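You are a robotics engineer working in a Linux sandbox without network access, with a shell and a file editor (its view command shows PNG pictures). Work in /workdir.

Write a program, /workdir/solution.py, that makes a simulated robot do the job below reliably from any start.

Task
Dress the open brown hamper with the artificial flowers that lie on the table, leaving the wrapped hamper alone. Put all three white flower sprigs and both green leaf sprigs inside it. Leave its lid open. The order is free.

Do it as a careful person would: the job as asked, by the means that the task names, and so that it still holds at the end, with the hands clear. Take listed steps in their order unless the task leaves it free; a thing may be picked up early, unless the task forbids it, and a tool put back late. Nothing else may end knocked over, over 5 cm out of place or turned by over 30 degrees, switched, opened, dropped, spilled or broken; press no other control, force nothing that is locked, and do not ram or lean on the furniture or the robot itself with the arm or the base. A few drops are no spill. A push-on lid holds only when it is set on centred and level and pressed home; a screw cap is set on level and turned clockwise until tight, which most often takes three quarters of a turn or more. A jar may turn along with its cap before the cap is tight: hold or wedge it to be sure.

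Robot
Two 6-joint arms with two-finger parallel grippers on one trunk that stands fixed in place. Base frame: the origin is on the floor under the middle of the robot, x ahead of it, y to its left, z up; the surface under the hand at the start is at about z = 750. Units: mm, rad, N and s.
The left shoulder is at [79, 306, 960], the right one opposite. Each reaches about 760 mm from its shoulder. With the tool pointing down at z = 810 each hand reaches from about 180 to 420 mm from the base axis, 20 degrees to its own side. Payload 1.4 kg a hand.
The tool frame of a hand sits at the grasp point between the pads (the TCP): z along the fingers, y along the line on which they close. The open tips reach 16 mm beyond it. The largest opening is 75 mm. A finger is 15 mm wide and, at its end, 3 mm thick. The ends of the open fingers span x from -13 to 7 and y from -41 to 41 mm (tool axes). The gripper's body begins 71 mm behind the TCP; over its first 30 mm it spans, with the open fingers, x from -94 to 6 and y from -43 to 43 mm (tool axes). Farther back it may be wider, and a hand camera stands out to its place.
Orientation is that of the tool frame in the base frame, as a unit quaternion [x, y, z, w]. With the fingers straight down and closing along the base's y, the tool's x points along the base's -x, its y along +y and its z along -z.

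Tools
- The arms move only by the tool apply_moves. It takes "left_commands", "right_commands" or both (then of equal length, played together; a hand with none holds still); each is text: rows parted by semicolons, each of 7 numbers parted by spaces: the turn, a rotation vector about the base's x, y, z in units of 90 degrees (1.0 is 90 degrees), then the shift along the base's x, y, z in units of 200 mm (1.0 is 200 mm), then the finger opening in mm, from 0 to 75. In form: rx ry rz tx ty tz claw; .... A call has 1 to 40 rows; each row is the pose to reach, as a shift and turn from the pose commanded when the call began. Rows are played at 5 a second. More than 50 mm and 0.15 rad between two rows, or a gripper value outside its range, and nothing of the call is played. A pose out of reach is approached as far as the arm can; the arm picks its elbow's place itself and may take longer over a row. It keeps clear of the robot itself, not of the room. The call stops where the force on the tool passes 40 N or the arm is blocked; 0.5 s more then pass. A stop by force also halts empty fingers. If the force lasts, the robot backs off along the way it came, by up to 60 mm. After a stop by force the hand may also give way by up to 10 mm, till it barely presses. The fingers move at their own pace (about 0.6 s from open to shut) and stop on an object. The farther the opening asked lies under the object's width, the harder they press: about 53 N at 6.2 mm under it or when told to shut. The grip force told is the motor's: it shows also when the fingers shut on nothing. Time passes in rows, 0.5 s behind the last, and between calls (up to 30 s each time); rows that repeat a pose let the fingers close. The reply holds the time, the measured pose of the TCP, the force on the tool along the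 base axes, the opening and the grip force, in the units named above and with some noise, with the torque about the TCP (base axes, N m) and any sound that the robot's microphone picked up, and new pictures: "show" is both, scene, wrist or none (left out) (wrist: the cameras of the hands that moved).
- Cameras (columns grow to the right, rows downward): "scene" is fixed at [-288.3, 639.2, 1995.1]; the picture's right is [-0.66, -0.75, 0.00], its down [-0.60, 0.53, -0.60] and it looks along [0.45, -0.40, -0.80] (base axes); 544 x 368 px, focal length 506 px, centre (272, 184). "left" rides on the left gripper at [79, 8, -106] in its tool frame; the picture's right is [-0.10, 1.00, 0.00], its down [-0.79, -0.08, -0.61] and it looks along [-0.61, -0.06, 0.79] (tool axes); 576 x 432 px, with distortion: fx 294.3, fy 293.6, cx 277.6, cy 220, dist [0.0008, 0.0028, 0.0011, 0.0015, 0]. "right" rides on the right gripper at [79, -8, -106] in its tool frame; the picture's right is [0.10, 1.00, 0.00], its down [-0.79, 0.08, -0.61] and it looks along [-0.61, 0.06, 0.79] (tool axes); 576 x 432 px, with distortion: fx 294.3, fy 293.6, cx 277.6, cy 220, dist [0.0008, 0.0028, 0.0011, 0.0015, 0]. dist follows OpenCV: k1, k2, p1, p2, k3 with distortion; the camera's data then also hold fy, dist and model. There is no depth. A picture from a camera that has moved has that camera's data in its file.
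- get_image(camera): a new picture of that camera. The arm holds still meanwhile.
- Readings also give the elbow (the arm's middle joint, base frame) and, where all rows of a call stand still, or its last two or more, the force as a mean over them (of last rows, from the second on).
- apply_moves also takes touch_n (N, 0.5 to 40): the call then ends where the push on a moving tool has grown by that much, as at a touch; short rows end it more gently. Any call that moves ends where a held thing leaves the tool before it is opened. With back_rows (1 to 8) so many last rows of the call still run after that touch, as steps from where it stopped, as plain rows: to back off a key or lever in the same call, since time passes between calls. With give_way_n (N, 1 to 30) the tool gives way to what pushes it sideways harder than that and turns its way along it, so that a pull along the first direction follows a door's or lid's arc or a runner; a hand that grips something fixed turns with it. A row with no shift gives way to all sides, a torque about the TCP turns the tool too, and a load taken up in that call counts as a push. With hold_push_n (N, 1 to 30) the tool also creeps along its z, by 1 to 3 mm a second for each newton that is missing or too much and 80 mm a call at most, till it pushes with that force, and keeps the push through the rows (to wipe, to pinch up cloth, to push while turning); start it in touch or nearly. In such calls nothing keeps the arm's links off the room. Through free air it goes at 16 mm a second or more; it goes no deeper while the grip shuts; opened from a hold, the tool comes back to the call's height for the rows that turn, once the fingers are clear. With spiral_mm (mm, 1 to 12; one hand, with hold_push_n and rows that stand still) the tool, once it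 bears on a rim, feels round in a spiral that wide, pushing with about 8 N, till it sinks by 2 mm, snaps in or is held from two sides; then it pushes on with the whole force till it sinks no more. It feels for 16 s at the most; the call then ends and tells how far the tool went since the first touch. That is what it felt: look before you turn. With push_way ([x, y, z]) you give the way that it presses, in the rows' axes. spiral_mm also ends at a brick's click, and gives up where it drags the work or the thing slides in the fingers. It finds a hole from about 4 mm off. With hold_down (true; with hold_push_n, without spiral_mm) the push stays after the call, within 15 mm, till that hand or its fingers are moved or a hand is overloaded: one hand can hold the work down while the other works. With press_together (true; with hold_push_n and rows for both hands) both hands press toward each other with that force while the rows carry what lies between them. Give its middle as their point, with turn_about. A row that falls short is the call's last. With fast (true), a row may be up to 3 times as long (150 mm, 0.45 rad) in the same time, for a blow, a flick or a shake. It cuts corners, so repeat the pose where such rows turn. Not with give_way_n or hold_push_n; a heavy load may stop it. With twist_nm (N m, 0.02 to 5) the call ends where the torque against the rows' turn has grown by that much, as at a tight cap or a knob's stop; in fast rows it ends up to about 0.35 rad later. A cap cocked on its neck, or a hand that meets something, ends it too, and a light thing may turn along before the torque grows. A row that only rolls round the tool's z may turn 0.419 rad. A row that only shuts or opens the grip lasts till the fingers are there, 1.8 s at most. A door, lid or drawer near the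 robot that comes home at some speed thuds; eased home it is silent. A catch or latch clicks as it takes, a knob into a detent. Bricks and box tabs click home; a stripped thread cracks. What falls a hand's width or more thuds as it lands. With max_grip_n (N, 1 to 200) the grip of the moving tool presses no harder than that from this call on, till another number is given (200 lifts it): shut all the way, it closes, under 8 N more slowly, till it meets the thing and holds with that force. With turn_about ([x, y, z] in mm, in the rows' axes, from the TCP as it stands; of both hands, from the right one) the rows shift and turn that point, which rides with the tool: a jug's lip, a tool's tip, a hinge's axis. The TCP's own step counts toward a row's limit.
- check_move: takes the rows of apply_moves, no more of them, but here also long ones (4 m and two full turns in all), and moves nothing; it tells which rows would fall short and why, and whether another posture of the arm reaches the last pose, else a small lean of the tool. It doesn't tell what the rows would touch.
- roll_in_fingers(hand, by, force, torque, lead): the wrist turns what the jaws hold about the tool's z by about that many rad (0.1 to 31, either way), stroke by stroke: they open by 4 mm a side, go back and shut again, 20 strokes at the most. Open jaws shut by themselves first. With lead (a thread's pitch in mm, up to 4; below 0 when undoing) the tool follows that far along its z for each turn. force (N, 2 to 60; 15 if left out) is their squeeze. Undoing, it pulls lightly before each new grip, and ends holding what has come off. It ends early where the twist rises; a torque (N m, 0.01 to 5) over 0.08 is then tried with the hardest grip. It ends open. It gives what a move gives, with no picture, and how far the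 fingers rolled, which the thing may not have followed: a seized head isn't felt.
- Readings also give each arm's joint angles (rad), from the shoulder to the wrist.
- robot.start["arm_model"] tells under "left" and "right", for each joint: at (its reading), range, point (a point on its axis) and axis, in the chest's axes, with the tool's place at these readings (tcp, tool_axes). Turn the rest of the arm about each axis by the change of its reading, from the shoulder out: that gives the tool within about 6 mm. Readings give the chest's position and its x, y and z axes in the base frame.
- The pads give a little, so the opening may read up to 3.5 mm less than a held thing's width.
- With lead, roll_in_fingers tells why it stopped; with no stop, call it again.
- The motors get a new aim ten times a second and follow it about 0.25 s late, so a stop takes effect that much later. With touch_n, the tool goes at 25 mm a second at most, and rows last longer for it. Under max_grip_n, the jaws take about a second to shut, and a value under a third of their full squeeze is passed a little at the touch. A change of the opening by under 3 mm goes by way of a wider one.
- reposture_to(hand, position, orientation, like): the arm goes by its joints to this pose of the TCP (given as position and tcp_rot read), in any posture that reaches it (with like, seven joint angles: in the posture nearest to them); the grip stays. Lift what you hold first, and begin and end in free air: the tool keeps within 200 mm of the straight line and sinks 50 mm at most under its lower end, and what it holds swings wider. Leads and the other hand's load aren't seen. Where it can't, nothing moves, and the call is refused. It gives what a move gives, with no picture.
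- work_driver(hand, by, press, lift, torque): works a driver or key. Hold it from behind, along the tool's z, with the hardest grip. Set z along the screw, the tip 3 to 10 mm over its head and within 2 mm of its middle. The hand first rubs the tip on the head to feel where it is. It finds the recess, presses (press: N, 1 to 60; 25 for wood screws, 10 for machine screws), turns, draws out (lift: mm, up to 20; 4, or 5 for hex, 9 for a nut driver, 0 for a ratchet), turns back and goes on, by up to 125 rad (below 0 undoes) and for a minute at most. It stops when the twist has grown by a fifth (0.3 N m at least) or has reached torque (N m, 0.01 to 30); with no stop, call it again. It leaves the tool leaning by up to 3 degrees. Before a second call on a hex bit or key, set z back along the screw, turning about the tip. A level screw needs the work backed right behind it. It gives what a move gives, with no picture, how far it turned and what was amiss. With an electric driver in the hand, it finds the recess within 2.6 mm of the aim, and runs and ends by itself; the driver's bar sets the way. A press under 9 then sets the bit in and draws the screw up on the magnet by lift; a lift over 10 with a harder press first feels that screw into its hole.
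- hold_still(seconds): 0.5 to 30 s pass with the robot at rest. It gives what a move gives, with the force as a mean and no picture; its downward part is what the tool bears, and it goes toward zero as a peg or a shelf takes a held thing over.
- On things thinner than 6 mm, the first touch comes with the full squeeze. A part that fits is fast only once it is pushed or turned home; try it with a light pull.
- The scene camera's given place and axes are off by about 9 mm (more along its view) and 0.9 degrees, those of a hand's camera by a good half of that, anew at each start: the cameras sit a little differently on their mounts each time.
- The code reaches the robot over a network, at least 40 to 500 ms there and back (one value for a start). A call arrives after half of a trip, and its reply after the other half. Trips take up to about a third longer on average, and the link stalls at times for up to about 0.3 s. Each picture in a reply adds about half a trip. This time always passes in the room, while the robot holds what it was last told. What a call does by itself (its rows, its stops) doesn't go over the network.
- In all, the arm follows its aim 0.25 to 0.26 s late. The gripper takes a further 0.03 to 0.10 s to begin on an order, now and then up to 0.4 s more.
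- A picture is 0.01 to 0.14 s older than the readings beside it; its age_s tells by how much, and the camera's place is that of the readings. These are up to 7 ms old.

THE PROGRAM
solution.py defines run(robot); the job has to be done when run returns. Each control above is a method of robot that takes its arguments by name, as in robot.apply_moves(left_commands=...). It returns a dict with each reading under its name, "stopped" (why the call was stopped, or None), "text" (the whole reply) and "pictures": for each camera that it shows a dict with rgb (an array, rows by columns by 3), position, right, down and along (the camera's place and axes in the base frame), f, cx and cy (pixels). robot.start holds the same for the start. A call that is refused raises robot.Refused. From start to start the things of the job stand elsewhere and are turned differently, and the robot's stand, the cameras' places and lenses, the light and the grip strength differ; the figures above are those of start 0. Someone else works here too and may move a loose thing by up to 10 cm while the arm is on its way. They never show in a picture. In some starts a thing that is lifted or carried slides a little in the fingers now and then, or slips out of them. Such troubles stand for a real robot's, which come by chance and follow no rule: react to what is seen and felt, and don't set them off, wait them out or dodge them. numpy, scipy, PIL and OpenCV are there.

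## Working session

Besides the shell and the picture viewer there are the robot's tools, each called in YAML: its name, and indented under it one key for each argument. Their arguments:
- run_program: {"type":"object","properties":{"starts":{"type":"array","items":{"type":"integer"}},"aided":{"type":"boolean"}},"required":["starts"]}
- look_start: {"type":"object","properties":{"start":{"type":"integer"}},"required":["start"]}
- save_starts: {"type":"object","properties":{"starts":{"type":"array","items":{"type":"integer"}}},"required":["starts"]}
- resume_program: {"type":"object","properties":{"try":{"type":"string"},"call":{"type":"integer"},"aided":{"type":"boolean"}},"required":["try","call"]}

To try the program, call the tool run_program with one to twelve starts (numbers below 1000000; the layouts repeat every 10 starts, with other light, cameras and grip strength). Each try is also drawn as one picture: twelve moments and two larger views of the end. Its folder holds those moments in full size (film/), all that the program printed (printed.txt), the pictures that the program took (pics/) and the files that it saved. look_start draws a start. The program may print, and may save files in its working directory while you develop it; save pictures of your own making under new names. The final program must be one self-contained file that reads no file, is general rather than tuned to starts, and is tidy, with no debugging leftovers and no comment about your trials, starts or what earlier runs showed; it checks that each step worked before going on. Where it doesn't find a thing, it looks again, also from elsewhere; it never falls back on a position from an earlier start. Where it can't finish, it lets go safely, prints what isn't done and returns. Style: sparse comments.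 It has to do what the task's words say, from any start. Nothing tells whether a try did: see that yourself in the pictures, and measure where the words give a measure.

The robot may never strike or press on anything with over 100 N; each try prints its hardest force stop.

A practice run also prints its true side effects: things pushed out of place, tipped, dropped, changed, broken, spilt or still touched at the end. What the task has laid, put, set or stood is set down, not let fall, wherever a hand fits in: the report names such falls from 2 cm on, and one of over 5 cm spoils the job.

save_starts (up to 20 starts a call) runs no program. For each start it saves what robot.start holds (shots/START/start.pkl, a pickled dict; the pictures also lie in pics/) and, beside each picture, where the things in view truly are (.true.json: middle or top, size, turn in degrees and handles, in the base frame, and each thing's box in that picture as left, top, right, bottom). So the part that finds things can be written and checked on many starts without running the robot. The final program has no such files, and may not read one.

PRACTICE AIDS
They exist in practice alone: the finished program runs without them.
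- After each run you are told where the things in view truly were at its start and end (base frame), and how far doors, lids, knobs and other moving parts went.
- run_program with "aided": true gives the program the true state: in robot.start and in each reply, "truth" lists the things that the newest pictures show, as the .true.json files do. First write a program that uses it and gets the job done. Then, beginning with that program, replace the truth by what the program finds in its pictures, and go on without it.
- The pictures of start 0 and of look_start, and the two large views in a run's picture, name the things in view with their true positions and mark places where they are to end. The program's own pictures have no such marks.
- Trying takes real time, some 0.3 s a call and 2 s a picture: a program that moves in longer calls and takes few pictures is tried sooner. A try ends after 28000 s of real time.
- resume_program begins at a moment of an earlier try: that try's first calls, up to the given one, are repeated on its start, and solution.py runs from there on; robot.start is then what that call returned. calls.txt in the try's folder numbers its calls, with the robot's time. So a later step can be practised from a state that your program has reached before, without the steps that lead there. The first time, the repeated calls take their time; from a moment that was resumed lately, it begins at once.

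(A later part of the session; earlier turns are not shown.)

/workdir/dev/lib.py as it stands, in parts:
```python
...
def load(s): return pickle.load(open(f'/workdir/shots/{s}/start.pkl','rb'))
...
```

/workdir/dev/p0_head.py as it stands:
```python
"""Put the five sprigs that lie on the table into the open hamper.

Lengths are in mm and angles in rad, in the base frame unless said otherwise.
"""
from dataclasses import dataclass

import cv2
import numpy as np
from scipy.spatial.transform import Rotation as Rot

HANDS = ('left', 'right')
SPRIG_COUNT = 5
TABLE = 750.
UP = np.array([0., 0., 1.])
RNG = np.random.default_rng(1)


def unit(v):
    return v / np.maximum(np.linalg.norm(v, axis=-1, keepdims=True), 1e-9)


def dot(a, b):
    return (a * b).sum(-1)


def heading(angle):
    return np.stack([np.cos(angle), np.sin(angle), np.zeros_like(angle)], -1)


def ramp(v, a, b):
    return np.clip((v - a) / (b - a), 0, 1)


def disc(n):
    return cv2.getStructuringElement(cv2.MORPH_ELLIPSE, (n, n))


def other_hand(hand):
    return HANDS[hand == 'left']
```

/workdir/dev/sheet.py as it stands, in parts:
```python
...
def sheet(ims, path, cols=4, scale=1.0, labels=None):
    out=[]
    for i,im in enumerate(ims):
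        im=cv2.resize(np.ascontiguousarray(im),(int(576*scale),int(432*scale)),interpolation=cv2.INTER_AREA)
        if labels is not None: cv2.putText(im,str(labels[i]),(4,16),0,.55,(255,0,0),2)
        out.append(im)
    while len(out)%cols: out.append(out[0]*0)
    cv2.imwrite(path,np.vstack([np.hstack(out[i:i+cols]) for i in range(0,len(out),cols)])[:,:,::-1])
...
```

```bash
cd /workdir; cat dev/p3_view.py dev/p4_sprig.py
```

```text
# ---------------------------------------------------------------- pictures

def read_pose(reply, hand):
    return np.array(reply[hand + '_position'], float), Rot.from_quat(reply[hand + '_tcp_rot']).as_matrix()


def white_balanced(rgb):
    image = rgb.astype(np.float32) + 4
    sample = image[::4, ::4].reshape(-1, 3)
    lo, hi = sample.min(1), sample.max(1)
    grey = sample[(lo > .72 * hi) & (lo > 70) & (hi < 255)]
    return image / np.median(grey / grey.mean(1, keepdims=True), 0) if len(grey) > 50 else image


class View:
    """One picture with the readings beside it. A camera is a pair of place and axes."""

    def __init__(self, reply, name):
        picture = reply['pictures'][name]
        self.name = name
        self.image = white_balanced(picture['rgb'])
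        self.size = np.array(self.image.shape[1::-1])
        self.focal = np.array([picture['f'], picture.get('fy', picture['f'])])
        self.centre = np.array([picture['cx'], picture['cy']])
        self.distortion = picture.get('dist', np.zeros(5))
        self.given = np.array(picture['position']), np.stack([picture[k] for k in ('right', 'down', 'along')], 1)
        self.postures = {hand: inverse(hand, *read_pose(reply, hand)) for hand in HANDS}
        if name in HANDS:
            p, R = read_pose(reply, name)
            self.mount = (self.given[0] - p) @ R, R.T @ self.given[1]
        r, g, b = cv2.split(np.log(cv2.GaussianBlur(self.image, (0, 0), 1.2)))
        redness = (r - g) / np.maximum(r - b, .1)
        self.wicker = ramp(r - b, .25, .5) * ramp(redness, .2, .35) * ramp(redness, .9, .75)
        self.hidden = self.robot_mask(reply)

    def camera(self, error):
        """Where the camera truly is, given the scene camera's error or the arm's joint offsets."""
        if self.name == 'scene':
            return nudged(self.given, error)
        return self.hand_camera(self.postures[self.name] + error)

    def hand_camera(self, q):
        f = forward(self.name, q)
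        return f['p'] + f['R'] @ self.mount[0], f['R'] @ self.mount[1]

    def project(self, camera, P):
        local = (P - camera[0][..., None, :]) @ camera[1]
        depth = local[..., 2]
        x, y = (local[..., k] / np.maximum(depth, 1) for k in (0, 1))
        k1, k2, p1, p2, k3 = self.distortion
        r2 = np.minimum(x * x + y * y, 3)
        radial, bent = 1 + r2 * (k1 + r2 * (k2 + r2 * k3)), r2 < 3
        u = x * radial + bent * (2 * p1 * x * y + p2 * (r2 + 2 * x * x))
        v = y * radial + bent * (2 * p2 * x * y + p1 * (r2 + 2 * y * y))
        return np.stack([u, v], -1) * self.focal + self.centre, depth

    def finger_mask(self, opening):
        w = opening / 2
        finger = np.array([[6, w, 16], [-9, w, 16], [6, w + 4, 16], [6, w, -71], [6, w + 23, -60],
                           [6, w + 23, -71], [-94, w, -62]])
        rail = np.array([[x, y, z] for x in (6, -94) for y in (-50, 50) for z in (-66, -85)])
        mask = np.zeros(self.size[::-1], np.uint8)
        for part in (finger, finger * [1, -1, 1], rail):
            cv2.fillConvexPoly(mask, cv2.convexHull(self.project(self.mount, part)[0].astype(np.int32)), 1)
        return cv2.dilate(mask, disc(25))

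    def robot_mask(self, reply):
        mask = np.zeros(self.size[::-1], np.uint8)
        for hand in HANDS:
            opening = reply[hand + '_grip_width']
            if hand == self.name:
                mask |= self.finger_mask(opening)
                continue
            centres, radii, _ = arm_balls(hand, self.postures[hand], hand_balls(opening))
            for uv, depth, radius in zip(*self.project(self.given, centres), radii):
                if depth > 100:
                    cv2.circle(mask, tuple(map(int, uv)), int(self.focal[0] * (radius + 14) / depth), 1, -1)
        return mask > 0

    def lookup(self, layer, uv, outside=0.):
        flat = uv.reshape(-1, uv.shape[-2], 2).astype(np.float32)
        found = cv2.remap(layer.astype(np.float32), flat, None, cv2.INTER_LINEAR, borderValue=(outside,) * 3)
        return found.reshape(uv.shape[:-1] + layer.shape[2:])


def nudged(camera, error):
    return camera[0] + error[3:], Rot.from_rotvec(error[:3]).as_matrix() @ camera[1]


def hamper_outlines(uv, depth):
    """Indices of the corners of the body's and the lid's outline in a picture."""
    parts = (part[depth[part] > 20] for part in HULL_PARTS)
    return [part[cv2.convexHull(uv[part].astype(np.float32), returnPoints=False)[:, 0]]
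            for part in parts if len(part) > 2]


def hamper_edges(view, camera, pose, reach):
    """Points of the model's outline, with the normal and the place of the wicker's edge next to each."""
    uv, depth = view.project(camera, from_hamper(pose, HULL))
    outlines = hamper_outlines(uv, depth)
    points, spots, normals = [], [], []
    for outline in outlines:
        for i, j in zip(outline, np.roll(outline, -1)):
            length = np.linalg.norm(uv[j] - uv[i])
            count = min(80, int(length / 9 + .6))
            for t in (np.arange(count) + .5) / max(count, 1):
                spot = uv[i] + t * (uv[j] - uv[i])
                if all(cv2.pointPolygonTest(uv[o].astype(np.float32), tuple(spot), True) < -3
                       for o in outlines if o is not outline):
                    points.append(HULL[i] + (HULL[j] - HULL[i]) * t * depth[i] / (t * depth[i] + (1 - t) * depth[j]))
                    spots.append(spot)
                    normals.append((uv[j] - uv[i])[::-1] * [1, -1] / length)
    if not points:
        return np.zeros((0, 3)), np.zeros((0, 2)), np.zeros(0), 0
    points, spots, normals = np.array(points), np.array(spots), np.array(normals)
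    steps = np.arange(-reach - 4, reach + 5)
    profile = view.lookup(view.wicker, spots[:, None] + steps[:, None] * normals[:, None])
    fall = -cv2.filter2D(profile, -1, np.array([[-1, -1, -1.2, -1.4, 0, 1.4, 1.2, 1, 1]]) / 4.6)[:, 4:-4]
    best = np.argmax(fall * (1 - .3 * (steps[4:-4] / reach) ** 2), 1)
    found = spots + steps[4 + best, None] * normals
    shown = view.lookup(view.hidden, spots, 1.) < .1
    good = shown & (fall[np.arange(len(best)), best] > .6) & (view.lookup(view.hidden, found + 5 * normals, 1.) < .1)
    return points[good], normals[good], dot(found, normals)[good], shown.sum()


class Calibration:
    """A running estimate of the hamper's pose, the scene camera's error and each arm's joint offsets."""

    PARTS = dict(hamper=slice(0, 3), scene=slice(3, 9), left=slice(9, 15), right=slice(15, 21))
    UNKNOWN_POSE = np.array([25., 25., .15])

    def __init__(self, views):
        joints = np.radians([.9, .9, .9, 2.3, 2.3, 2.3])
        self.state = np.zeros(21)
        information = np.diag(np.r_[self.UNKNOWN_POSE, [.01] * 3, [5.] * 3, joints, joints] ** -2)
        for hand in HANDS:
            q = views[0].postures[hand]
            lever = (forward(hand, q + 1e-3 * np.eye(6))['p'] - forward(hand, q)['p']) / 1e-3
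            information[self.PARTS[hand], self.PARTS[hand]] += lever @ lever.T / 9. ** 2
        self.covariance = np.linalg.inv(information)

    def __getitem__(self, part):
        return self.state[self.PARTS[part]]

    def camera(self, view):
        return view.camera(self[view.name])

    def overlap(self, views, poses):
        """How well the hamper's shape at each pose covers the wicker in the views."""
        c, s = np.cos(poses[:, 2:]), np.sin(poses[:, 2:])
        x, y, z = HULL.T
        P = np.stack(np.broadcast_arrays(poses[:, :1] + c * x - s * y, poses[:, 1:2] + s * x + c * y, TABLE + z), -1)
        score = np.zeros(len(poses))
        for view in views:
            camera = self.camera(view)
            worth = np.where(view.hidden & (view.wicker < .5), 0, view.wicker - .45).astype(np.float32)
            worth = cv2.resize(worth, None, fx=.25, fy=.25, interpolation=cv2.INTER_AREA)
            middle = np.r_[np.median(poses[:, :2], 0), TABLE + RIM]
            worth *= (max(np.linalg.norm(camera[0] - middle), 300) * 4 / view.focal[0] / 300) ** 2
            for k, (uv, depth) in enumerate(zip(*view.project(camera, P))):
                mask = np.zeros(worth.shape, np.uint8)
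                for outline in hamper_outlines(uv, depth):
                    cv2.fillConvexPoly(mask, np.round(uv[outline] * 2 - 3).astype(np.int32), 1, shift=3)
                score[k] += worth[mask > 0].sum()
        return score

    def locate(self, views, lo=(200, -400, -4.), hi=(750, 400, 4.), first=4000):
        pose, cost = search(lambda X: -self.overlap(views, X), lo, hi, first=first, rounds=8, each=first // 16)
        return pose, -cost

    def restart_at(self, pose):
        self.state[:3] = pose
        self.covariance[:3], self.covariance[:, :3] = 0, 0
        self.covariance[:3, :3] = np.diag(self.UNKNOWN_POSE ** 2)

    def refine(self, views):
        """Fit the state to the outline in the views; tells which share of the outline was matched."""
        drift = np.r_[2., 2., .01, np.zeros(6), np.radians([.12, .12, .12, .3, .3, .3] * 2)]
        own = np.concatenate([[.001] * 3 + [1.] * 3 if v.name == 'scene' else [.008] * 3 + [2.5] * 3 for v in views])
        prior = np.diag(np.r_[np.zeros(21), own ** -2])
        prior[:21, :21] = np.linalg.inv(self.covariance + np.diag(drift ** 2))
        start = np.r_[self.state, 0 * own]
        x, steps = start.copy(), .01 / np.sqrt(np.diag(prior))

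        def camera(x, k):
            return nudged(views[k].camera(x[self.PARTS[views[k].name]]), x[21 + 6 * k:27 + 6 * k])

        def misfit(x, k, points, normals, places):
            uv, depth = views[k].project(camera(x, k), from_hamper(x[:3], points))
            return (dot(uv, normals) - places) / (1.5 + 4 * views[k].focal[0] / depth)

        for reach in (40, 30, 20, 14, 10, 8):
            H, g, matched, shown = prior.copy(), prior @ (start - x), 0, 0
            for k, view in enumerate(views):
                *edges, count = hamper_edges(view, camera(x, k), x[:3], reach // 3 + 2 if view.name == 'scene' else reach)
                r = misfit(x, k, *edges)
                J = np.zeros((len(r), len(x)))
                for i in np.r_[0:3, self.PARTS[view.name], 21 + 6 * k:27 + 6 * k]:
                    J[:, i] = (misfit(x + steps[i] * np.eye(len(x))[i], k, *edges) - r) / steps[i]
                weight = 1 / (1 + (r / (reach / 12)) ** 2)
                H += J.T @ (J * weight[:, None])
                g -= J.T @ (r * weight)
                matched, shown = matched + (np.abs(r) < 1).sum(), shown + count
            x += np.linalg.solve(H, g)
        share = matched / max(shown, 1)
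        if share > .35:
            self.state, self.covariance = x[:21], np.linalg.inv(H)[:21, :21]
        return share


# ---------------------------------------------------------------- sprigs

@dataclass
class Sprig:
    """A sprig on the table. Places along it are counted from the origin toward its head."""
    origin: np.ndarray
    angle: float
    tail: float
    neck: float
    head: float
    tail_seen: bool
    neck_seen: bool
    whole: bool
    grips: np.ndarray
    room: float

    def at(self, s):
        return self.origin + np.asarray(s)[..., None] * heading(self.angle)

    def points(self, count=7):
        return self.at(np.linspace(self.tail, self.head, count))

    def along(self, point):
        return dot(point - self.origin, heading(self.angle))

    def across(self, point):
        return dot(point - self.origin, heading(self.angle + np.pi / 2))

    def distance(self, point):
        return np.linalg.norm(point - self.at(np.clip(self.along(point), self.tail, self.head)), axis=-1)


class TopView:
    """A hand camera's picture laid flat on a level plane, at 1 mm a pixel."""

    def __init__(self, view, camera, height):
        rise = camera[0][2] - height - 4
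        far = min(2.4 * rise, 620.)
        grid = np.stack(np.meshgrid(*(np.linspace(0, n, 9) for n in view.size)), -1).reshape(-1, 2)
        rays = unit(np.c_[(grid - view.centre) / view.focal, np.ones(len(grid))] @ camera[1].T)
        hits = camera[0][:2] + rays[:, :2] * np.minimum(rise / np.maximum(-rays[:, 2], 1e-3), far)[:, None]
        lo, hi = np.floor(hits.min(0)), np.ceil(hits.max(0)) + 2
        self.corner = np.r_[lo, height]
        self.places = np.dstack(np.broadcast_arrays(*np.meshgrid(*map(np.arange, lo, hi)), height + 4))
        uv, _ = view.project(camera, self.places)
        self.shown = (view.lookup(np.ones(view.size[::-1]), uv) > .999)
        self.shown &= np.linalg.norm(self.places - camera[0], axis=-1) < far
        flat = view.lookup(cv2.GaussianBlur(view.image, (0, 0), .7), uv, 1.)
        colour = np.log(cv2.GaussianBlur(np.where(self.shown[..., None], flat, 1), (0, 0), .7))
        r, g, b = cv2.split(colour)
        self.green = (g - (r + b) / 2 > .06) & (g - r > .015) & (g - b > .03) & self.shown
        self.dark = cv2.morphologyEx(r, cv2.MORPH_CLOSE, disc(13)) - r
        behind = cv2.morphologyEx(colour, cv2.MORPH_CLOSE, disc(13))
        white = np.percentile(b[self.shown], 95) if self.shown.any() else 0
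        self.bright = (behind[..., 0] > white - .85) & (behind[..., 1] > white - .95) & self.shown
        self.stem = self.green & (self.dark > .18)

    def strip(self, layer, origin, angle, reach=260, width=32):
        """The layer along a line: rows run across it, columns along it, with the origin in the middle."""
        c, s = np.cos(angle), np.sin(angle)
        x, y = origin[:2] - self.corner[:2]
        M = np.array([[c, -s, x - reach * c + width * s], [s, c, y - reach * s - width * c]])
        return cv2.warpAffine(layer.astype(np.float32), M, (2 * reach + 1, 2 * width + 1),
                              flags=cv2.INTER_LINEAR | cv2.WARP_INVERSE_MAP)


def longest_run(values, gap):
    """Mask of the biggest group of values with no wider gap in it."""
    order = np.sort(values)
    group = max(np.split(order, np.flatnonzero(np.diff(order) > gap) + 1), key=len)
    return (values >= group[0]) & (values <= group[-1])


def stem_lines(top):
    """Straight, thin, green lines, each as its middle, its angle and half its length."""
    thin = top.stem & (cv2.dilate(cv2.morphologyEx(top.green.astype(np.uint8), cv2.MORPH_OPEN, disc(11)), disc(5)) == 0)
    points = top.places[thin] * [1, 1, 0] + UP * top.corner[2]
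    angles = np.radians(np.arange(0, 180, 1.))
    lines = []
    for _ in range(14):
        if len(points) < 70:
            break
        offsets = (points - points.mean(0)) @ heading(angles + np.pi / 2).T
        bins = ((offsets - offsets.min()) / 2).astype(int)
        votes = np.array([np.bincount(column, minlength=bins.max() + 2) for column in bins.T])
        k, offset = np.unravel_index(np.argmax(votes[:, :-1] + votes[:, 1:]), (len(votes), bins.max() + 1))
        angle, near = angles[k], (bins[:, k] == offset) | (bins[:, k] == offset + 1)
        for _ in range(3):
            near[near] = longest_run(points[near] @ heading(angle), 42)
            middle = points[near].mean(0)
            way = np.linalg.eigh((points[near] - middle).T @ (points[near] - middle))[1][:, -1]
            angle, used = np.arctan2(way[1], way[0]), near
            near = np.abs((points - middle) @ heading(angle + np.pi / 2)) < 3.5
        s = (points - middle) @ heading(angle)
        lo, hi = s[used].min(), s[used].max()
        if len(np.unique(np.round(s[used]))) >= 38 and used.sum() > 70:
            lines.append((middle + heading(angle) * (lo + hi) / 2, angle, (hi - lo) / 2))
        beside = np.abs((points - middle) @ heading(angle + np.pi / 2)) < 5
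        points = points[~(used | (beside & (s > lo - 2) & (s < hi + 2)))]
    return lines


def describe_sprig(top, origin, angle, foreign):
    """Trace a sprig along a line; foreign marks the other stems. None if the line is no sprig."""
    green, stem, bright, other, dark = (top.strip(layer, origin, angle)
                                        for layer in (top.green, top.stem, top.bright, foreign, top.dark))
    s = np.arange(green.shape[1]) - green.shape[1] // 2
    side = np.abs(np.arange(len(green)) - len(green) // 2)[:, None]
    clutter = ((green > .5) | ((dark > .4) & (bright > .5))) & (side > 4)
    room = np.where(clutter, side, 32).min(0)
    thickness = (dark * (side <= 3)).sum(0)
    open_table = (bright * (side == 8)).sum(0) > 1.5
    bare = ((stem * (side <= 2)).sum(0) > 1) & (room > 8) & open_table
    if bare.sum() < 30:
        return None
    bare &= thickness > .55 * np.median(thickness[bare])
    bare = cv2.morphologyEx(bare.astype(np.uint8)[None], cv2.MORPH_OPEN, np.ones((1, 7), np.uint8))[0] > 0
    if bare.sum() < 30:
        return None
    bare[bare] = longest_run(s[bare], 50)
    ends = s[bare].min(), s[bare].max()

    leaves = ((green > .5) | ((dark > .3) & (bright > .5))) & (other < .5)
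    mass, tips, clear = [], [], []
    for end, sign in zip(ends, (-1, 1)):
        beyond = (s - end) * sign
        columns = (leaves & (side < 14 + .5 * beyond) & (beyond > 3) & (beyond < 95)).sum(0)
        reached = np.sort(np.r_[0, beyond[columns >= 3]])
        length = np.split(reached, np.flatnonzero(np.diff(reached) > 42) + 1)[0][-1]
        mass.append(columns[beyond <= length].sum())
        tips.append(end + sign * (length + 3))
        clear.append([((bright * (side <= 6))[:, (beyond > at + 3) & (beyond <= at + 10)].sum() > 80)
                      for at in (0, length)])
    if mass[0] > mass[1]:
        return describe_flipped(origin, angle, s, bare, room, ends, tips, mass, clear, -1)
    return describe_flipped(origin, angle, s, bare, room, ends, tips, mass, clear, 1)


def describe_flipped(origin, angle, s, bare, room, ends, tips, mass, clear, sign):
    tail, neck = ends[::sign]
    k = int(sign > 0)
    has_head = mass[k] > 40
    head = tips[k] if has_head else neck
    kernel = np.ones((1, 23), np.uint8)
    room = cv2.erode(np.where(bare, room, 0).astype(np.uint8)[None], kernel)[0]
    best = min(room.max(), 22)
    if best == 0:
        return None
    whole = has_head and clear[1 - k][0] and clear[k][1] and 125 < abs(head - tail) < 245
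    return Sprig(origin, angle + np.pi * (sign < 0), sign * tail - 1, sign * neck, sign * head,
                 clear[1 - k][0], clear[k][0], whole, np.sort(sign * s[room >= best]).astype(float), best)


def find_sprigs(top):
    lines = stem_lines(top)
    masks = []
    for middle, angle, half in lines:
        ends = (middle + np.outer([-half, half], heading(angle)) - top.corner)[:, :2].round().astype(int)
        masks.append(cv2.line(np.zeros(top.green.shape, np.uint8), *map(tuple, ends.tolist()), 1, 7))
    sprigs = []
    for (middle, angle, _), own in zip(lines, masks):
        sprig = describe_sprig(top, middle, angle, sum(masks) - own > 0)
        if sprig and not any(known.distance(sprig.at(np.median(sprig.grips))) < 6 for known in sprigs):
            sprigs.append(sprig)
    return sprigs
```

```bash
cd /workdir; cat dev/p5_plan.py dev/lib.py dev/rec.py dev/sheet.py
```

```text
# ---------------------------------------------------------------- planning

GRASP_OPENING, RELEASE_OPENING = 26., 18.
HIGH_HOVER, LOW_HOVER = 85., 28.
CROWDED = .7
MAP_CORNER, MAP_STEP, MAP_SIZE = np.array([-200., -1000.]), 5., (400, 260)


def search(cost, lo, hi, first=2500, rounds=7, each=400, seeds=None):
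    """Minimise a cost over a box by sampling, then by ever finer sampling round the best."""
    lo, hi = np.array(lo, float), np.array(hi, float)
    X = RNG.uniform(lo, hi, (first, len(lo)))
    if seeds is not None:
        X = np.vstack([np.clip(seeds, lo, hi), X])
    c = cost(X)
    for k in range(rounds):
        best = np.argsort(c)[:max(4, int(40 * .65 ** k))]
        X, c = X[best], c[best]
        step = RNG.normal(size=(each, len(lo))) * (RNG.random((each, len(lo))) < .5)
        new = np.clip(X[RNG.integers(len(X), size=each)] + step * (hi - lo) * .14 * .72 ** k, lo, hi)
        X, c = np.vstack([X, new]), np.r_[c, cost(new)]
    return X[np.argmin(c)], c.min()


def load_balls(back, front, pitch, head_ahead):
    """Balls along a held sprig that reaches from back to front, counted from the tips along the heading."""
    back, front, pitch, head_ahead = np.broadcast_arrays(back, front, pitch, head_ahead)
    tail, head = np.where(head_ahead, back + 3, front - 3), np.where(head_ahead, front - 15, back + 15)
    s = tail[..., None] + (head - tail)[..., None] * np.linspace(0, 1, 8)
    c, n = np.cos(pitch)[..., None], np.sin(pitch)[..., None]
    return np.stack(np.broadcast_arrays(-s * c, 0 * s, 12 + s * n, np.array([3] * 6 + [10, 17]), 18), -1)


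class Space:
    """What is known about the room round the arms, and what it costs to be somewhere in it."""

    def __init__(self):
        self.hamper = np.zeros(3)
        self.offsets = {hand: np.zeros(6) for hand in HANDS}
        self.postures = {}
        self.bumps = np.zeros((0, 3))
        self.free = np.zeros(MAP_SIZE, np.uint8)
        self.mark_free([[200, -560], [200, 560]])

    def mark_free(self, points):
        """The space over these points, and from there back to the robot, holds nothing else."""
        points = np.asarray(points, float)[:, :2]
        outline = np.vstack([points, points * [0, 1] - [200, 0], points * [0, .5] - [200, 0]])
        cells = np.round((outline - MAP_CORNER) / MAP_STEP).astype(np.int32)
        cv2.fillConvexPoly(self.free, cv2.convexHull(cells), 1)
        self.beyond = MAP_STEP * (cv2.distanceTransform(1 - self.free, cv2.DIST_L2, 5)
                                  - cv2.distanceTransform(self.free, cv2.DIST_L2, 5))

    def judge(self, hand, q, opening, load=None):
        """Crowding (0: all the clearance wanted, 1: touching) and a cost, for each posture."""
        tool = hand_balls(opening)
        fingers = len(tool)
        if load is not None:
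            tool = np.concatenate([np.broadcast_to(tool, load.shape[:-2] + tool.shape), load], -2)
        C, radius, wanted = arm_balls(hand, q, tool)
        d = hamper_distance(self.hamper, C)
        d = np.minimum(d, np.hypot(np.maximum(C[..., 0] - 115, 0), np.maximum(C[..., 2] - 892, 0)))
        bulky = np.r_[tool.reshape(-1, 5)[:fingers, 2] < -50, np.zeros(len(radius) - fingers, bool)]
        d = np.where(bulky, np.minimum(d, C[..., 2] - TABLE - FLOOR), d)
        far = other_hand(hand)
        others, sizes, _ = arm_balls(far, self.postures[far], hand_balls(75))
        others, sizes = np.vstack([others[18:], self.bumps]), np.r_[sizes[18:] + 30, np.zeros(len(self.bumps))]
        lo, hi = C.reshape(-1, 3).min(0), C.reshape(-1, 3).max(0)
        for centre, size in zip(others, sizes):
            if box_distance(centre - (lo + hi) / 2, (hi - lo) / 2) < size + 60:
                d = np.minimum(d, np.sqrt(np.einsum('...k,...k', C - centre, C - centre)) - size)
        crowding = np.maximum(1 - (d - radius) / wanted, 0).max(-1)
        crowding = np.maximum(crowding, np.where((room := joint_room(q - self.offsets[hand])) < .05,
                                                 1.5 - 10 * room, 0))
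        cell = np.clip(((C[..., :2] - MAP_CORNER) / MAP_STEP).astype(int), 0, np.array(MAP_SIZE[::-1]) - 1)
        unseen = np.maximum((self.beyond[cell[..., 1], cell[..., 0]] + radius) * (C[..., 2] < 1130), 0).max(-1)
        cost = 6 * crowding ** 2 + 20 * np.maximum(crowding - .55, 0) + (unseen / 60) ** 2 + ramp(room, .15, .05)
        return crowding, cost

    def judge_stroke(self, hand, Q, opening, load=None):
        """The same for strokes of several postures each; those out of reach are not looked at further."""
        room = joint_room(Q - self.offsets[hand]).min(1)
        crowding, cost = 5 - room, 300 - 100 * room
        ok = room > .05
        if ok.any():
            if load is not None and load.ndim == 3:
                load = load[ok, None]
            a, b = self.judge(hand, Q[ok], opening, load)
            crowding[ok], cost[ok] = a.max(1), b.max(1)
        return crowding, cost


def stroke(hand, tip, R, heights, lean):
    """Postures with the tips at these heights over a spot; on the way up the tool may lean for reach."""
    out = unit((tip - ROOT[hand]) * [1, 1, 0])
    Q = []
    for height in heights:
        share = lean[:, None] * (height / heights[-1]) ** 2
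        turn = Rot.from_rotvec(np.cross(out, UP) * share).as_matrix()
        Q.append(tip_posture(hand, tip + UP * height, turn @ R))
    return np.stack(Q, 1)


PICK_HEIGHTS = (0., LOW_HOVER, 55., HIGH_HOVER)
PLACE_HEIGHTS = (0., 30., 60., 85., 110., 135., 165.)
PICK_LO, PICK_HI = [0, 0, -.2, -.35, 0], [1, 1.999, .55, .35, .2]
PLACE_LO, PLACE_HI = [-45, -45, -.55, 0, -.15, -.6, 0], [45, 45, .55, 1.999, .15, .6, .4]


def pick_options(space, hand, sprig, X):
    """X: place along the stem, which way the hand faces, pitch, roll and lean."""
    s = sprig.grips[np.minimum((X[:, 0] * len(sprig.grips)).astype(int), len(sprig.grips) - 1)]
    flipped, pitch, roll = X[:, 1] >= 1, X[:, 2], X[:, 3]
    tip = sprig.at(s) + UP * 7 * np.abs(np.sin(pitch))[:, None]
    Q = stroke(hand, tip, tool_axes(sprig.angle + np.pi * flipped, pitch, roll), PICK_HEIGHTS, X[:, 4])
    crowding, cost = space.judge_stroke(hand, Q, GRASP_OPENING)
    back, front = np.where(flipped, s - sprig.head, sprig.tail - s), np.where(flipped, s - sprig.tail, sprig.head - s)
    cost += (pitch / .45) ** 2 + (roll / .2) ** 2 + (X[:, 4] / .3) ** 2 + ((back + front) / 110) ** 2
    return dict(Q=Q, crowding=crowding, cost=cost, hold=np.stack([back, front, pitch, ~flipped], -1))


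def place_options(space, hand, hold, X, laid=()):
    """X: the sprig's middle and its turn in the hamper, which way the hand faces, slope, roll and lean."""
    back, front, pitch, head_ahead = hold.T
    yaw = space.hamper[2] + np.pi / 2 + X[:, 2] + np.pi * (X[:, 3] >= 1)
    slope, roll = X[:, 4], X[:, 5]
    tip = from_hamper(space.hamper, np.c_[X[:, :2], np.full(len(X), FLOOR)])
    tip -= heading(yaw) * ((back + front) / 2)[:, None]
    lift = np.maximum(-slope * front, -slope * back)
    tip[:, 2] += lift + 7 * np.abs(np.sin(pitch))
    Q = stroke(hand, tip, tool_axes(yaw, pitch + slope, roll), PLACE_HEIGHTS, X[:, 6])
    crowding, cost = space.judge_stroke(hand, Q, RELEASE_OPENING, load_balls(back, front, pitch, head_ahead > 0))
    cost += (lift / 12) ** 2 + (roll / .5) ** 2 + (X[:, 6] / .4) ** 2
    for points in laid:
        cost += .4 * ramp(np.linalg.norm(to_hamper(space.hamper, tip)[:, None, :2] - points, axis=-1).min(1), 25, 8)
    return dict(Q=Q, crowding=crowding, cost=cost, tip=tip, yaw=yaw)


def plan_transfer(space, hand, sprig):
    """The best way for one hand to pick the sprig up and lay it in the hamper."""
    n = len(PICK_LO)

    def options(X):
        pick = pick_options(space, hand, sprig, X[:, :n])
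        return pick, place_options(space, hand, pick['hold'], X[:, n:])

    X = RNG.uniform(PICK_LO, PICK_HI, (1500, n))
    picks = X[np.argsort(pick_options(space, hand, sprig, X)['cost'])[:200]]
    seeds = np.c_[np.repeat(picks, 25, 0), RNG.uniform(PLACE_LO, PLACE_HI, (5000, len(PLACE_LO)))]
    x, cost = search(lambda X: sum(o['cost'] for o in options(X)), PICK_LO + PLACE_LO, PICK_HI + PLACE_HI,
                     first=1, rounds=10, seeds=seeds)
    pick, place = options(x[None])
    return x, cost, pick['crowding'][0], place['crowding'][0]
import pickle,json,time,sys
exec(''.join(open('/workdir/dev/'+f).read() for f in('p0_head.py','p1_kin.py','p2_hamper.py','p3_view.py','p4_sprig.py','p5_plan.py')))
from sheet import sheet
np.set_printoptions(precision=1,suppress=True,linewidth=200)
HP={0:(304,102,-169),1:(398,138,-153),2:(400,134,-177),3:(453,121,93),4:(422,-1,-27),5:(467,49,-145),6:(453,45,-166),7:(445,81,-122),8:(391,136,-161),9:(423,13,-154)}
SH={0:(0,0),1:(50,0),2:(50,0),3:(50,50),4:(100,-50),5:(150,0),6:(150,0),7:(100,-50),8:(50,0),9:(100,-50)}
TS=(((378,400),48,182),((400,352),-90,159),((340,-252),-3,180),((356,-150),-90,167),((419,-289),4,212))
def load(s): return pickle.load(open(f'/workdir/shots/{s}/start.pkl','rb'))
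def herr(p,s):
    h=HP[s%10];return np.array([p[0]-h[0],p[1]-h[1],(np.degrees(p[2])-h[2]+180)%360-180])
def serr(sp,s):
    m=sp.at((sp.tail+sp.head)/2)[:2];i=int(np.argmin([np.linalg.norm(m-np.add(t[0],SH[s%10])) for t in TS]));c,y,L=TS[i]
    return f"#{i} d{m-np.add(c,SH[s%10])} a{(np.degrees(sp.angle)-y+90+180)%360-180:.0f} L{sp.head-sp.tail:.0f}/{L} stem{sp.neck-sp.tail:.0f} g{sp.grips[0]-sp.tail:.0f}..{sp.grips[-1]-sp.tail:.0f} r{sp.room} {'WHOLE' if sp.whole else ''} {'T'*int(sp.tail_seen)}{'N'*int(sp.neck_seen)}"
def draw(v,cam,pose=None,sprigs=(),hid=False):
    im=v.image.clip(0,255).astype(np.uint8).copy()
    if hid: im[cv2.Canny(v.hidden.astype(np.uint8)*255,1,2)>0]=(255,0,0)
    if pose is not None:
        uv,z=v.project(cam,from_hamper(pose,HULL))
        for o in hamper_outlines(uv,z): cv2.polylines(im,[uv[o].astype(np.int32)],True,(0,255,255),1)
    for s in sprigs:
        off=heading(s.angle+np.pi/2)*7
        for t,c in((s.tail,(255,0,0)),(s.neck,(255,160,0)),(s.head,(0,0,255) if s.whole else (255,0,255))):
            a,b=v.project(cam,np.array([s.at(t)-off,s.at(t)+off])+UP*4)[0].astype(int);cv2.line(im,tuple(a),tuple(b),c,2)
        for u in v.project(cam,s.at(s.grips)+UP*4+off)[0].astype(int): cv2.circle(im,tuple(u),1,(0,200,255),-1)
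    return im

import pickle, time
class Rec:
    def __init__(s, robot):
        s.r = robot; s.log = [('start', {}, robot.start)]; s.start = robot.start; s.Refused = robot.Refused
    def __getattr__(s, n):
        f = getattr(s.r, n)
        def g(**k):
            out = f(**k); s.log.append((n, k, out)); return out
        return g
    def save(s):
        pickle.dump(s.log, open('log.pkl', 'wb'))
import pickle, sys, numpy as np, cv2
def sheet(ims, path, cols=4, scale=1.0, labels=None):
    out=[]
    for i,im in enumerate(ims):
        im=cv2.resize(np.ascontiguousarray(im),(int(576*scale),int(432*scale)),interpolation=cv2.INTER_AREA)
        if labels is not None: cv2.putText(im,str(labels[i]),(4,16),0,.55,(255,0,0),2)
        out.append(im)
    while len(out)%cols: out.append(out[0]*0)
    cv2.imwrite(path,np.vstack([np.hstack(out[i:i+cols]) for i in range(0,len(out),cols)])[:,:,::-1])
if __name__=='__main__':
    log=pickle.load(open(sys.argv[1],'rb'))
    ims=[];lab=[]
    for i,(n,k,r) in enumerate(log):
        for c,p in (r.get('pictures') or {}).items():
            if i: ims.append(p['rgb']);lab.append(f'{i}{c[0]}')
    a,b=int(sys.argv[2]),int(sys.argv[3])
    print(len(ims))
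    sheet(ims[a:b],'/workdir/viz/a.png',cols=4,scale=float(sys.argv[4]) if len(sys.argv)>4 else .8,labels=lab[a:b])
```

View /workdir/start0/pics/000_scene.png

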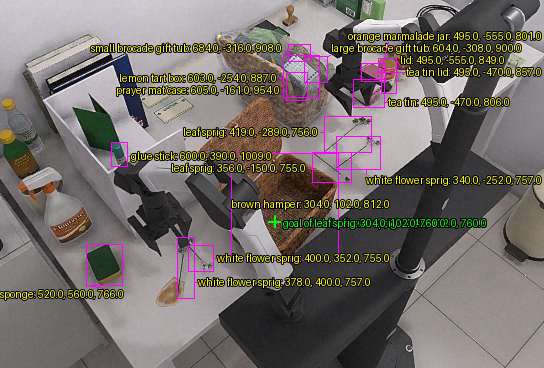

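```bash
cd /workdir; cat dev/t1.py; cat dev/exbase.py | head -80; ls runs/*; python3 dev/sheet.py runs/002_start0/log.pkl 0 24 0.6
```

```text
from lib import *
ims=[]
for s in map(int,sys.argv[1:]):
    r=load(s);t=time.time();V=[View(r,n) for n in('scene','left','right')];cal=Calibration(V)
    pose,sc=cal.locate(V);cal.restart_at(pose);sh=cal.refine(V)
    print(s,'coarse',herr(pose,s),'%.2f'%sc,'fine',herr(cal['hamper'],s),'%.2f'%sh,np.degrees(cal['left']),np.degrees(cal['right']),'t%.1f'%(time.time()-t))
    for v in V:
        S=[]
        if v.name!='scene':
            S=find_sprigs(TopView(v,cal.camera(v),TABLE))
            for sp in S: print('     ',serr(sp,s))
        ims.append(draw(v,cal.camera(v),cal['hamper'],S,True))
pickle.dump(ims,open(f'/tmp/ims{sys.argv[1]}.pkl','wb'))

np.set_printoptions(precision=1, suppress=True, linewidth=200)
class A:
    def __init__(s, robot):
        s.robot = robot; s.last = robot.start; s.grip = {'left': 75, 'right': 75}
    def pose(s, h):
        return np.array(s.last[h + '_position']), Rot.from_quat(s.last[h + '_tcp_rot']).as_matrix()
    def go(s, h, p, R=None, grip=None, step=35, hold=1, show='none', **k):
        p0, R0 = s.pose(h)
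        R = R0 if R is None else R
        if grip is not None: s.grip[h] = grip
        d = np.array(p) - p0; rv = Rot.from_matrix(R @ R0.T).as_rotvec()
        n = int(max(1, np.ceil(np.linalg.norm(d) / step), np.ceil(np.linalg.norm(rv) / .12)))
        ts = list(np.arange(1, n + 1) / n) + [1] * hold
        rows = ';'.join(' '.join('%.5f' % v for v in [*(rv * t / (np.pi / 2)), *(d * t / 200), s.grip[h]]) for t in ts)
        s.last = s.robot.apply_moves(**{h + '_commands': rows}, show=show, **k)
        p1, R1 = s.pose(h)
        print(h, 't', s.last['time'], 'to', np.array(p), 'err', p1 - p, np.degrees(Rot.from_matrix(R1 @ R.T).as_rotvec()), 'F', s.last[h + '_ft_force'], 'w', s.last[h + '_grip_width'], s.last[h + '_grasp_force'], s.last['stopped'])
        return s.last

def run(robot):
    import os, sys
    robot = Rec(robot)
    try: main(robot)
    finally: robot.save()

runs/002_start0:
calls.txt
film
film.png
log.pkl
pics
printed.txt
solution.py

runs/003_start5:
calls.txt
film
film.png
log.pkl
pics
printed.txt
solution.py
29
```

View /workdir/viz/a.png

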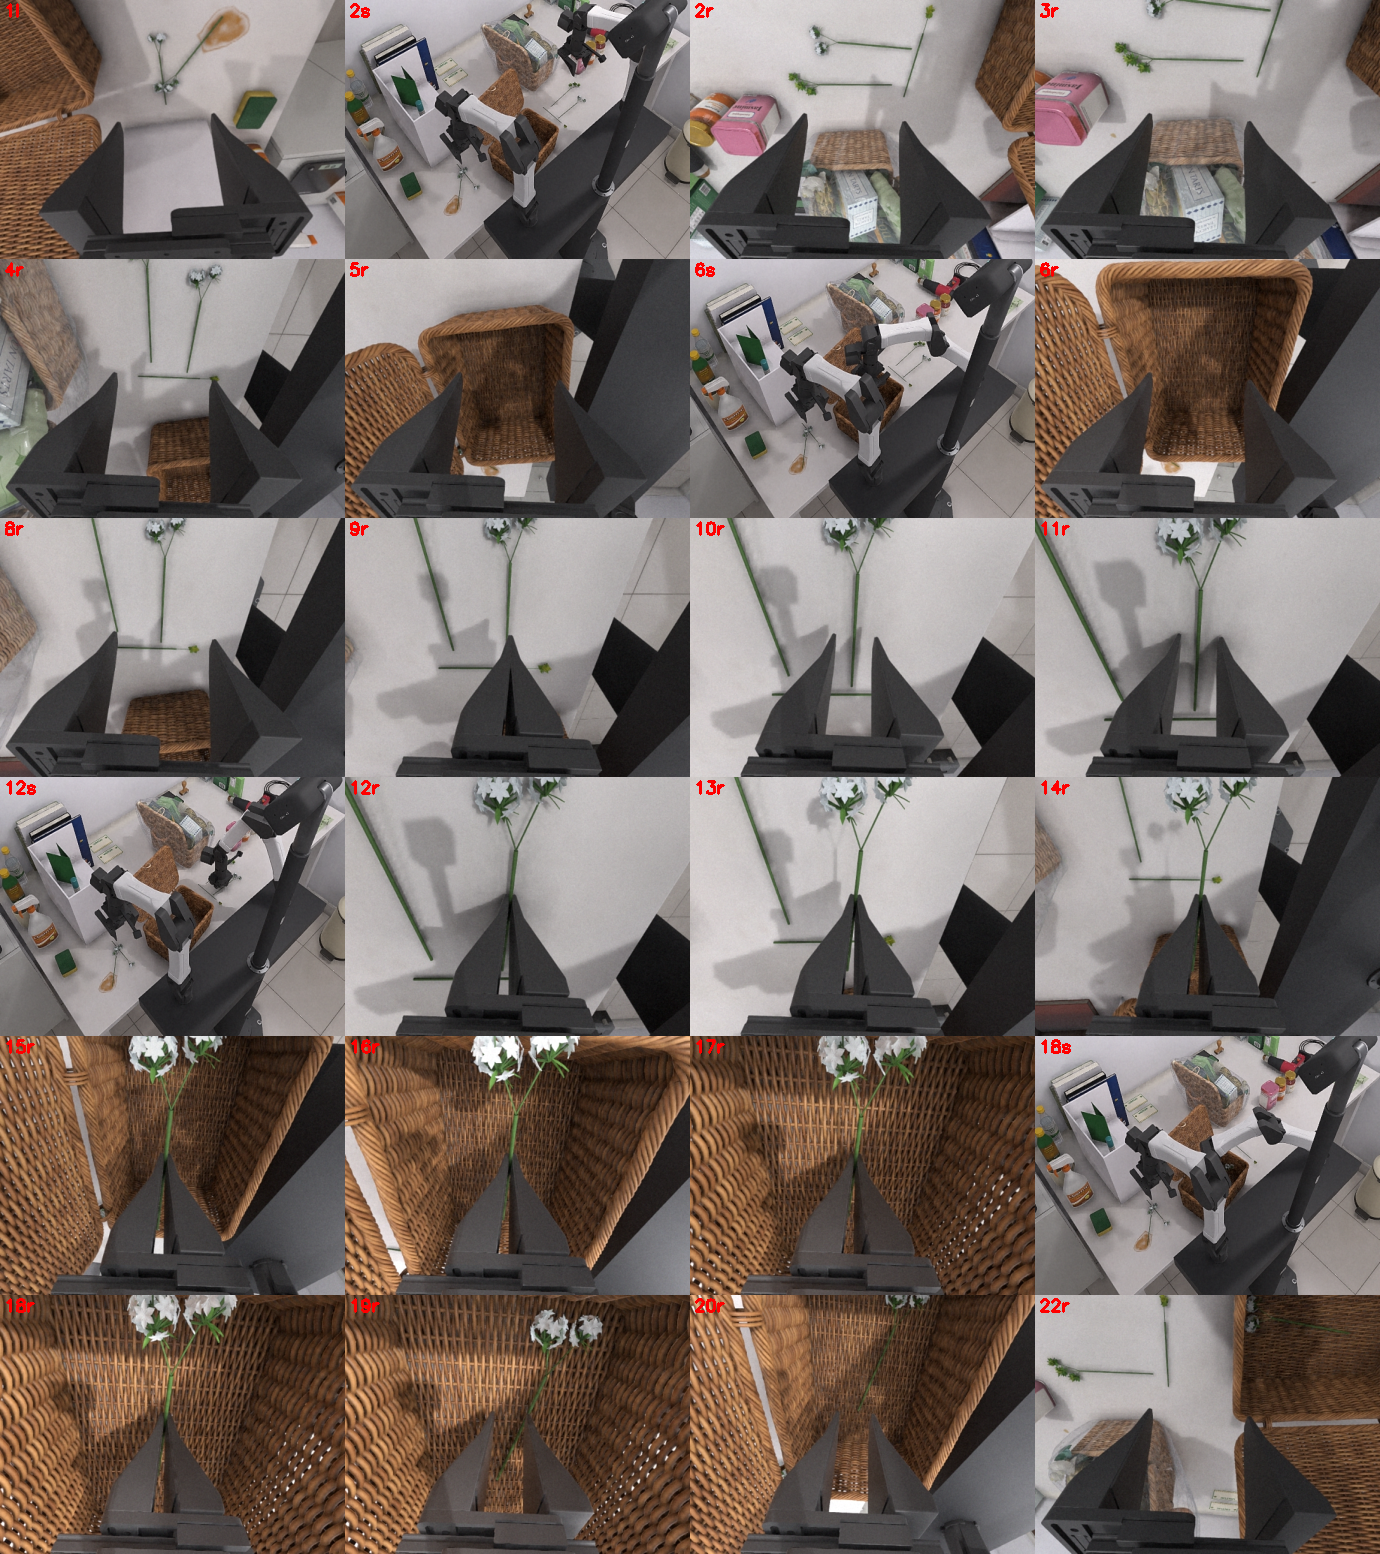

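```bash
cd /workdir/dev; export OMP_NUM_THREADS=1 OPENBLAS_NUM_THREADS=1; python3 t1.py 0 1 2 3 4 5 6 7 8 9 > /tmp/t1a.txt; cat /tmp/t1a.txt; python3 -c "
from lib import *
ims=pickle.load(open('/tmp/ims0.pkl','rb'))
sel=[ims[3*s+k] for s in range(6) for k in (1,2)]
sheet(sel,'/workdir/viz/a.png',cols=3,scale=1.0)
"
```

```text
0 coarse [-6.7  4.6 -8.7] 0.40 fine [  1.7 -10.7  -0.9] 0.98 [-0.1  0.1  0.1  0.6  0.4  0.9] [0. 0. 0. 0. 0. 0.] t0.9
      #0 d[ 8.8 -7.6] a-0 L196/182 stem127 g12..116 r22  TN
      #1 d[ 0.5 -6.6] a0 L155/159 stem120 g12..109 r22 WHOLE TN
      #4 d[13.2  3.3] a1 L222/212 stem162 g12..151 r22 WHOLE TN
      #2 d[7.2 4.5] a4 L178/180 stem138 g12..127 r22 WHOLE TN
      #3 d[28.5  5.7] a2 L130/167 stem130 g12..119 r22  TN
1 coarse [-8.6 13.3 -0.4] 0.34 fine [-7.6 16.9  0.6] 0.98 [ 0.   0.  -0.  -0.2  0.1 -0.4] [0. 0. 0. 0. 0. 0.] t0.9
      #0 d[-6.9 14.7] a-0 L174/182 stem77 g33..66 r22  TN
      #1 d[-11.   14.5] a-178 L85/159 stem57 g12..43 r22  TN
      #4 d[6.2 2.2] a0 L223/212 stem163 g12..152 r22 WHOLE TN
      #2 d[0.3 5. ] a3 L183/180 stem140 g12..129 r22 WHOLE TN
      #3 d[-6.   7.7] a-0 L188/167 stem130 g12..119 r22  TN
2 coarse [-18.3  -8.4 -10.6] 1.10 fine [-5.4 -3.2 -0.1] 0.72 [-0.4 -0.3 -0.3 -0.7  0.3  0.8] [ 0.1  0.   0.   0.3  0.4 -0.8] t0.9
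      #0 d[ 14.8 -12.7] a1 L154/182 stem104 g12..93 r22  N
      #1 d[ 0. -9.] a-2 L135/159 stem102 g58..91 r22  N
      #4 d[ 5.4 -3.9] a-2 L219/212 stem162 g48..151 r22 WHOLE TN
      #2 d[2.7 3.6] a-1 L178/180 stem136 g12..125 r22 WHOLE TN
      #3 d[-8.4  2.8] a-4 L202/167 stem125 g12..114 r22  TN
3 coarse [10.6  8.2 -6.2] 0.69 fine [-3.9  8.3 -0.2] 0.93 [ 0.   0.4  0.2  0.3  1.4 -1.2] [-0.1  0.   0.  -0.1 -0.5  0.5] t0.9
      #0 d[11.8 12.5] a1 L166/182 stem117 g12..106 r22  N
      #1 d[8.5 8.7] a180 L94/159 stem62 g12..51 r22  TN
      #4 d[  1.9 -11.5] a1 L248/212 stem156 g12..145 r22  T
      #2 d[-1.9  6. ] a3 L183/180 stem134 g12..123 r22 WHOLE TN
      #3 d[18.   6.6] a-3 L124/167 stem124 g12..113 r22  TN
4 coarse [-2.   2.7  0.9] 0.93 fine [1.1 3.3 0.3] 0.93 [-0.3  0.6  0.3  0.2  1.6 -0.5] [ 0.3 -0.1  0.  -0.6 -0.4 -1.1] t0.9
      #0 d[5.7 8.4] a1 L191/182 stem131 g12..120 r22 WHOLE TN
      #1 d[1.5 5.9] a1 L159/159 stem124 g12..113 r22 WHOLE TN
      #2 d[-1.3  4.5] a4 L178/180 stem134 g12..123 r22 WHOLE TN
      #4 d[-2.8  2.6] a1 L212/212 stem132 g12..121 r22 WHOLE T
      #3 d[-35.5   3.4] a-2 L97/167 stem56 g16..45 r22  N
5 coarse [ 6.1 -2.1 -2.1] 0.52 fine [ 3.9  8.7 -0.3] 0.88 [0. 0. 0. 0. 0. 0.] [ 0.1 -0.4 -0.1 -0.1  2.  -1.6] t0.9
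      #4 d[ 9.4 -1.5] a3 L177/212 stem126 g12..115 r22  N
      #2 d[  6.7 -11.5] a4 L216/180 stem130 g12..119 r22  TN
      #3 d[-22.5   6.9] a-0 L108/167 stem67 g12..29 r22  N
6 coarse [-10.2  -1.7   5.7] 0.39 fine [-8.8  1.6  1.5] 0.79 [0. 0. 0. 0. 0. 0.] [ 0.2  0.   0.1  0.3 -0.2 -1.5] t0.9
      #4 d[5.7 2.7] a3 L198/212 stem148 g12..137 r22  N
      #2 d[  0.5 -39. ] a4 L161/180 stem82 g12..71 r22  N
      #3 d[-47.    4.1] a-1 L75/167 stem34 g22..23 r22  N
7 coarse [ 3.6  3.9 -3. ] 0.50 fine [ 0.9  7.6 -0.6] 0.96 [ 0.2 -0.  -0.1 -0.9  0.1 -0.1] [-0.2  0.4  0.1  1.3  0.7  0.3] t0.9
      #0 d[11.3  4.4] a0 L201/182 stem132 g12..121 r22  T
      #2 d[2.2 5. ] a3 L178/180 stem135 g18..124 r22 WHOLE TN
      #4 d[ 5.2 42.5] a2 L138/212 stem138 g12..127 r22  T
      #3 d[-39.5   3.3] a0 L84/167 stem42 g31..31 r22  N
8 coarse [ 1.5 10.9 -8.5] 0.34 fine [14.  -0.8  0.6] 0.86 [-0.3  0.1  0.2  0.4  1.   1.9] [0. 0. 0. 0. 0. 0.] t0.9
      #1 d[-30.4   1.1] a5 L79/159 stem43 g12..32 r22  N
      #4 d[ 0.  -1.6] a2 L219/212 stem159 g12..148 r22 WHOLE TN
      #2 d[-4.8 -1. ] a4 L181/180 stem137 g12..126 r22 WHOLE TN
      #3 d[-14.5  -0.3] a-0 L182/167 stem125 g12..114 r22  TN
9 coarse [23.9 12.  -5.4] 0.78 fine [ 5.  -1.7 -0.9] 0.93 [ 0.5  0.2 -0.1 -1.3 -1.3 -2. ] [ 0.2  0.5  0.3  0.9 -0.6 -0.5] t0.9
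      #0 d[9.1 7.3] a0 L191/182 stem132 g12..121 r22 WHOLE TN
      #1 d[4.  3.5] a-0 L157/159 stem121 g12..110 r22 WHOLE TN
      #4 d[-2.9 57. ] a179 L167/212 stem130 g12..119 r22  N
      #2 d[-3.7  1.2] a0 L175/180 stem131 g12..120 r22 WHOLE TN
```

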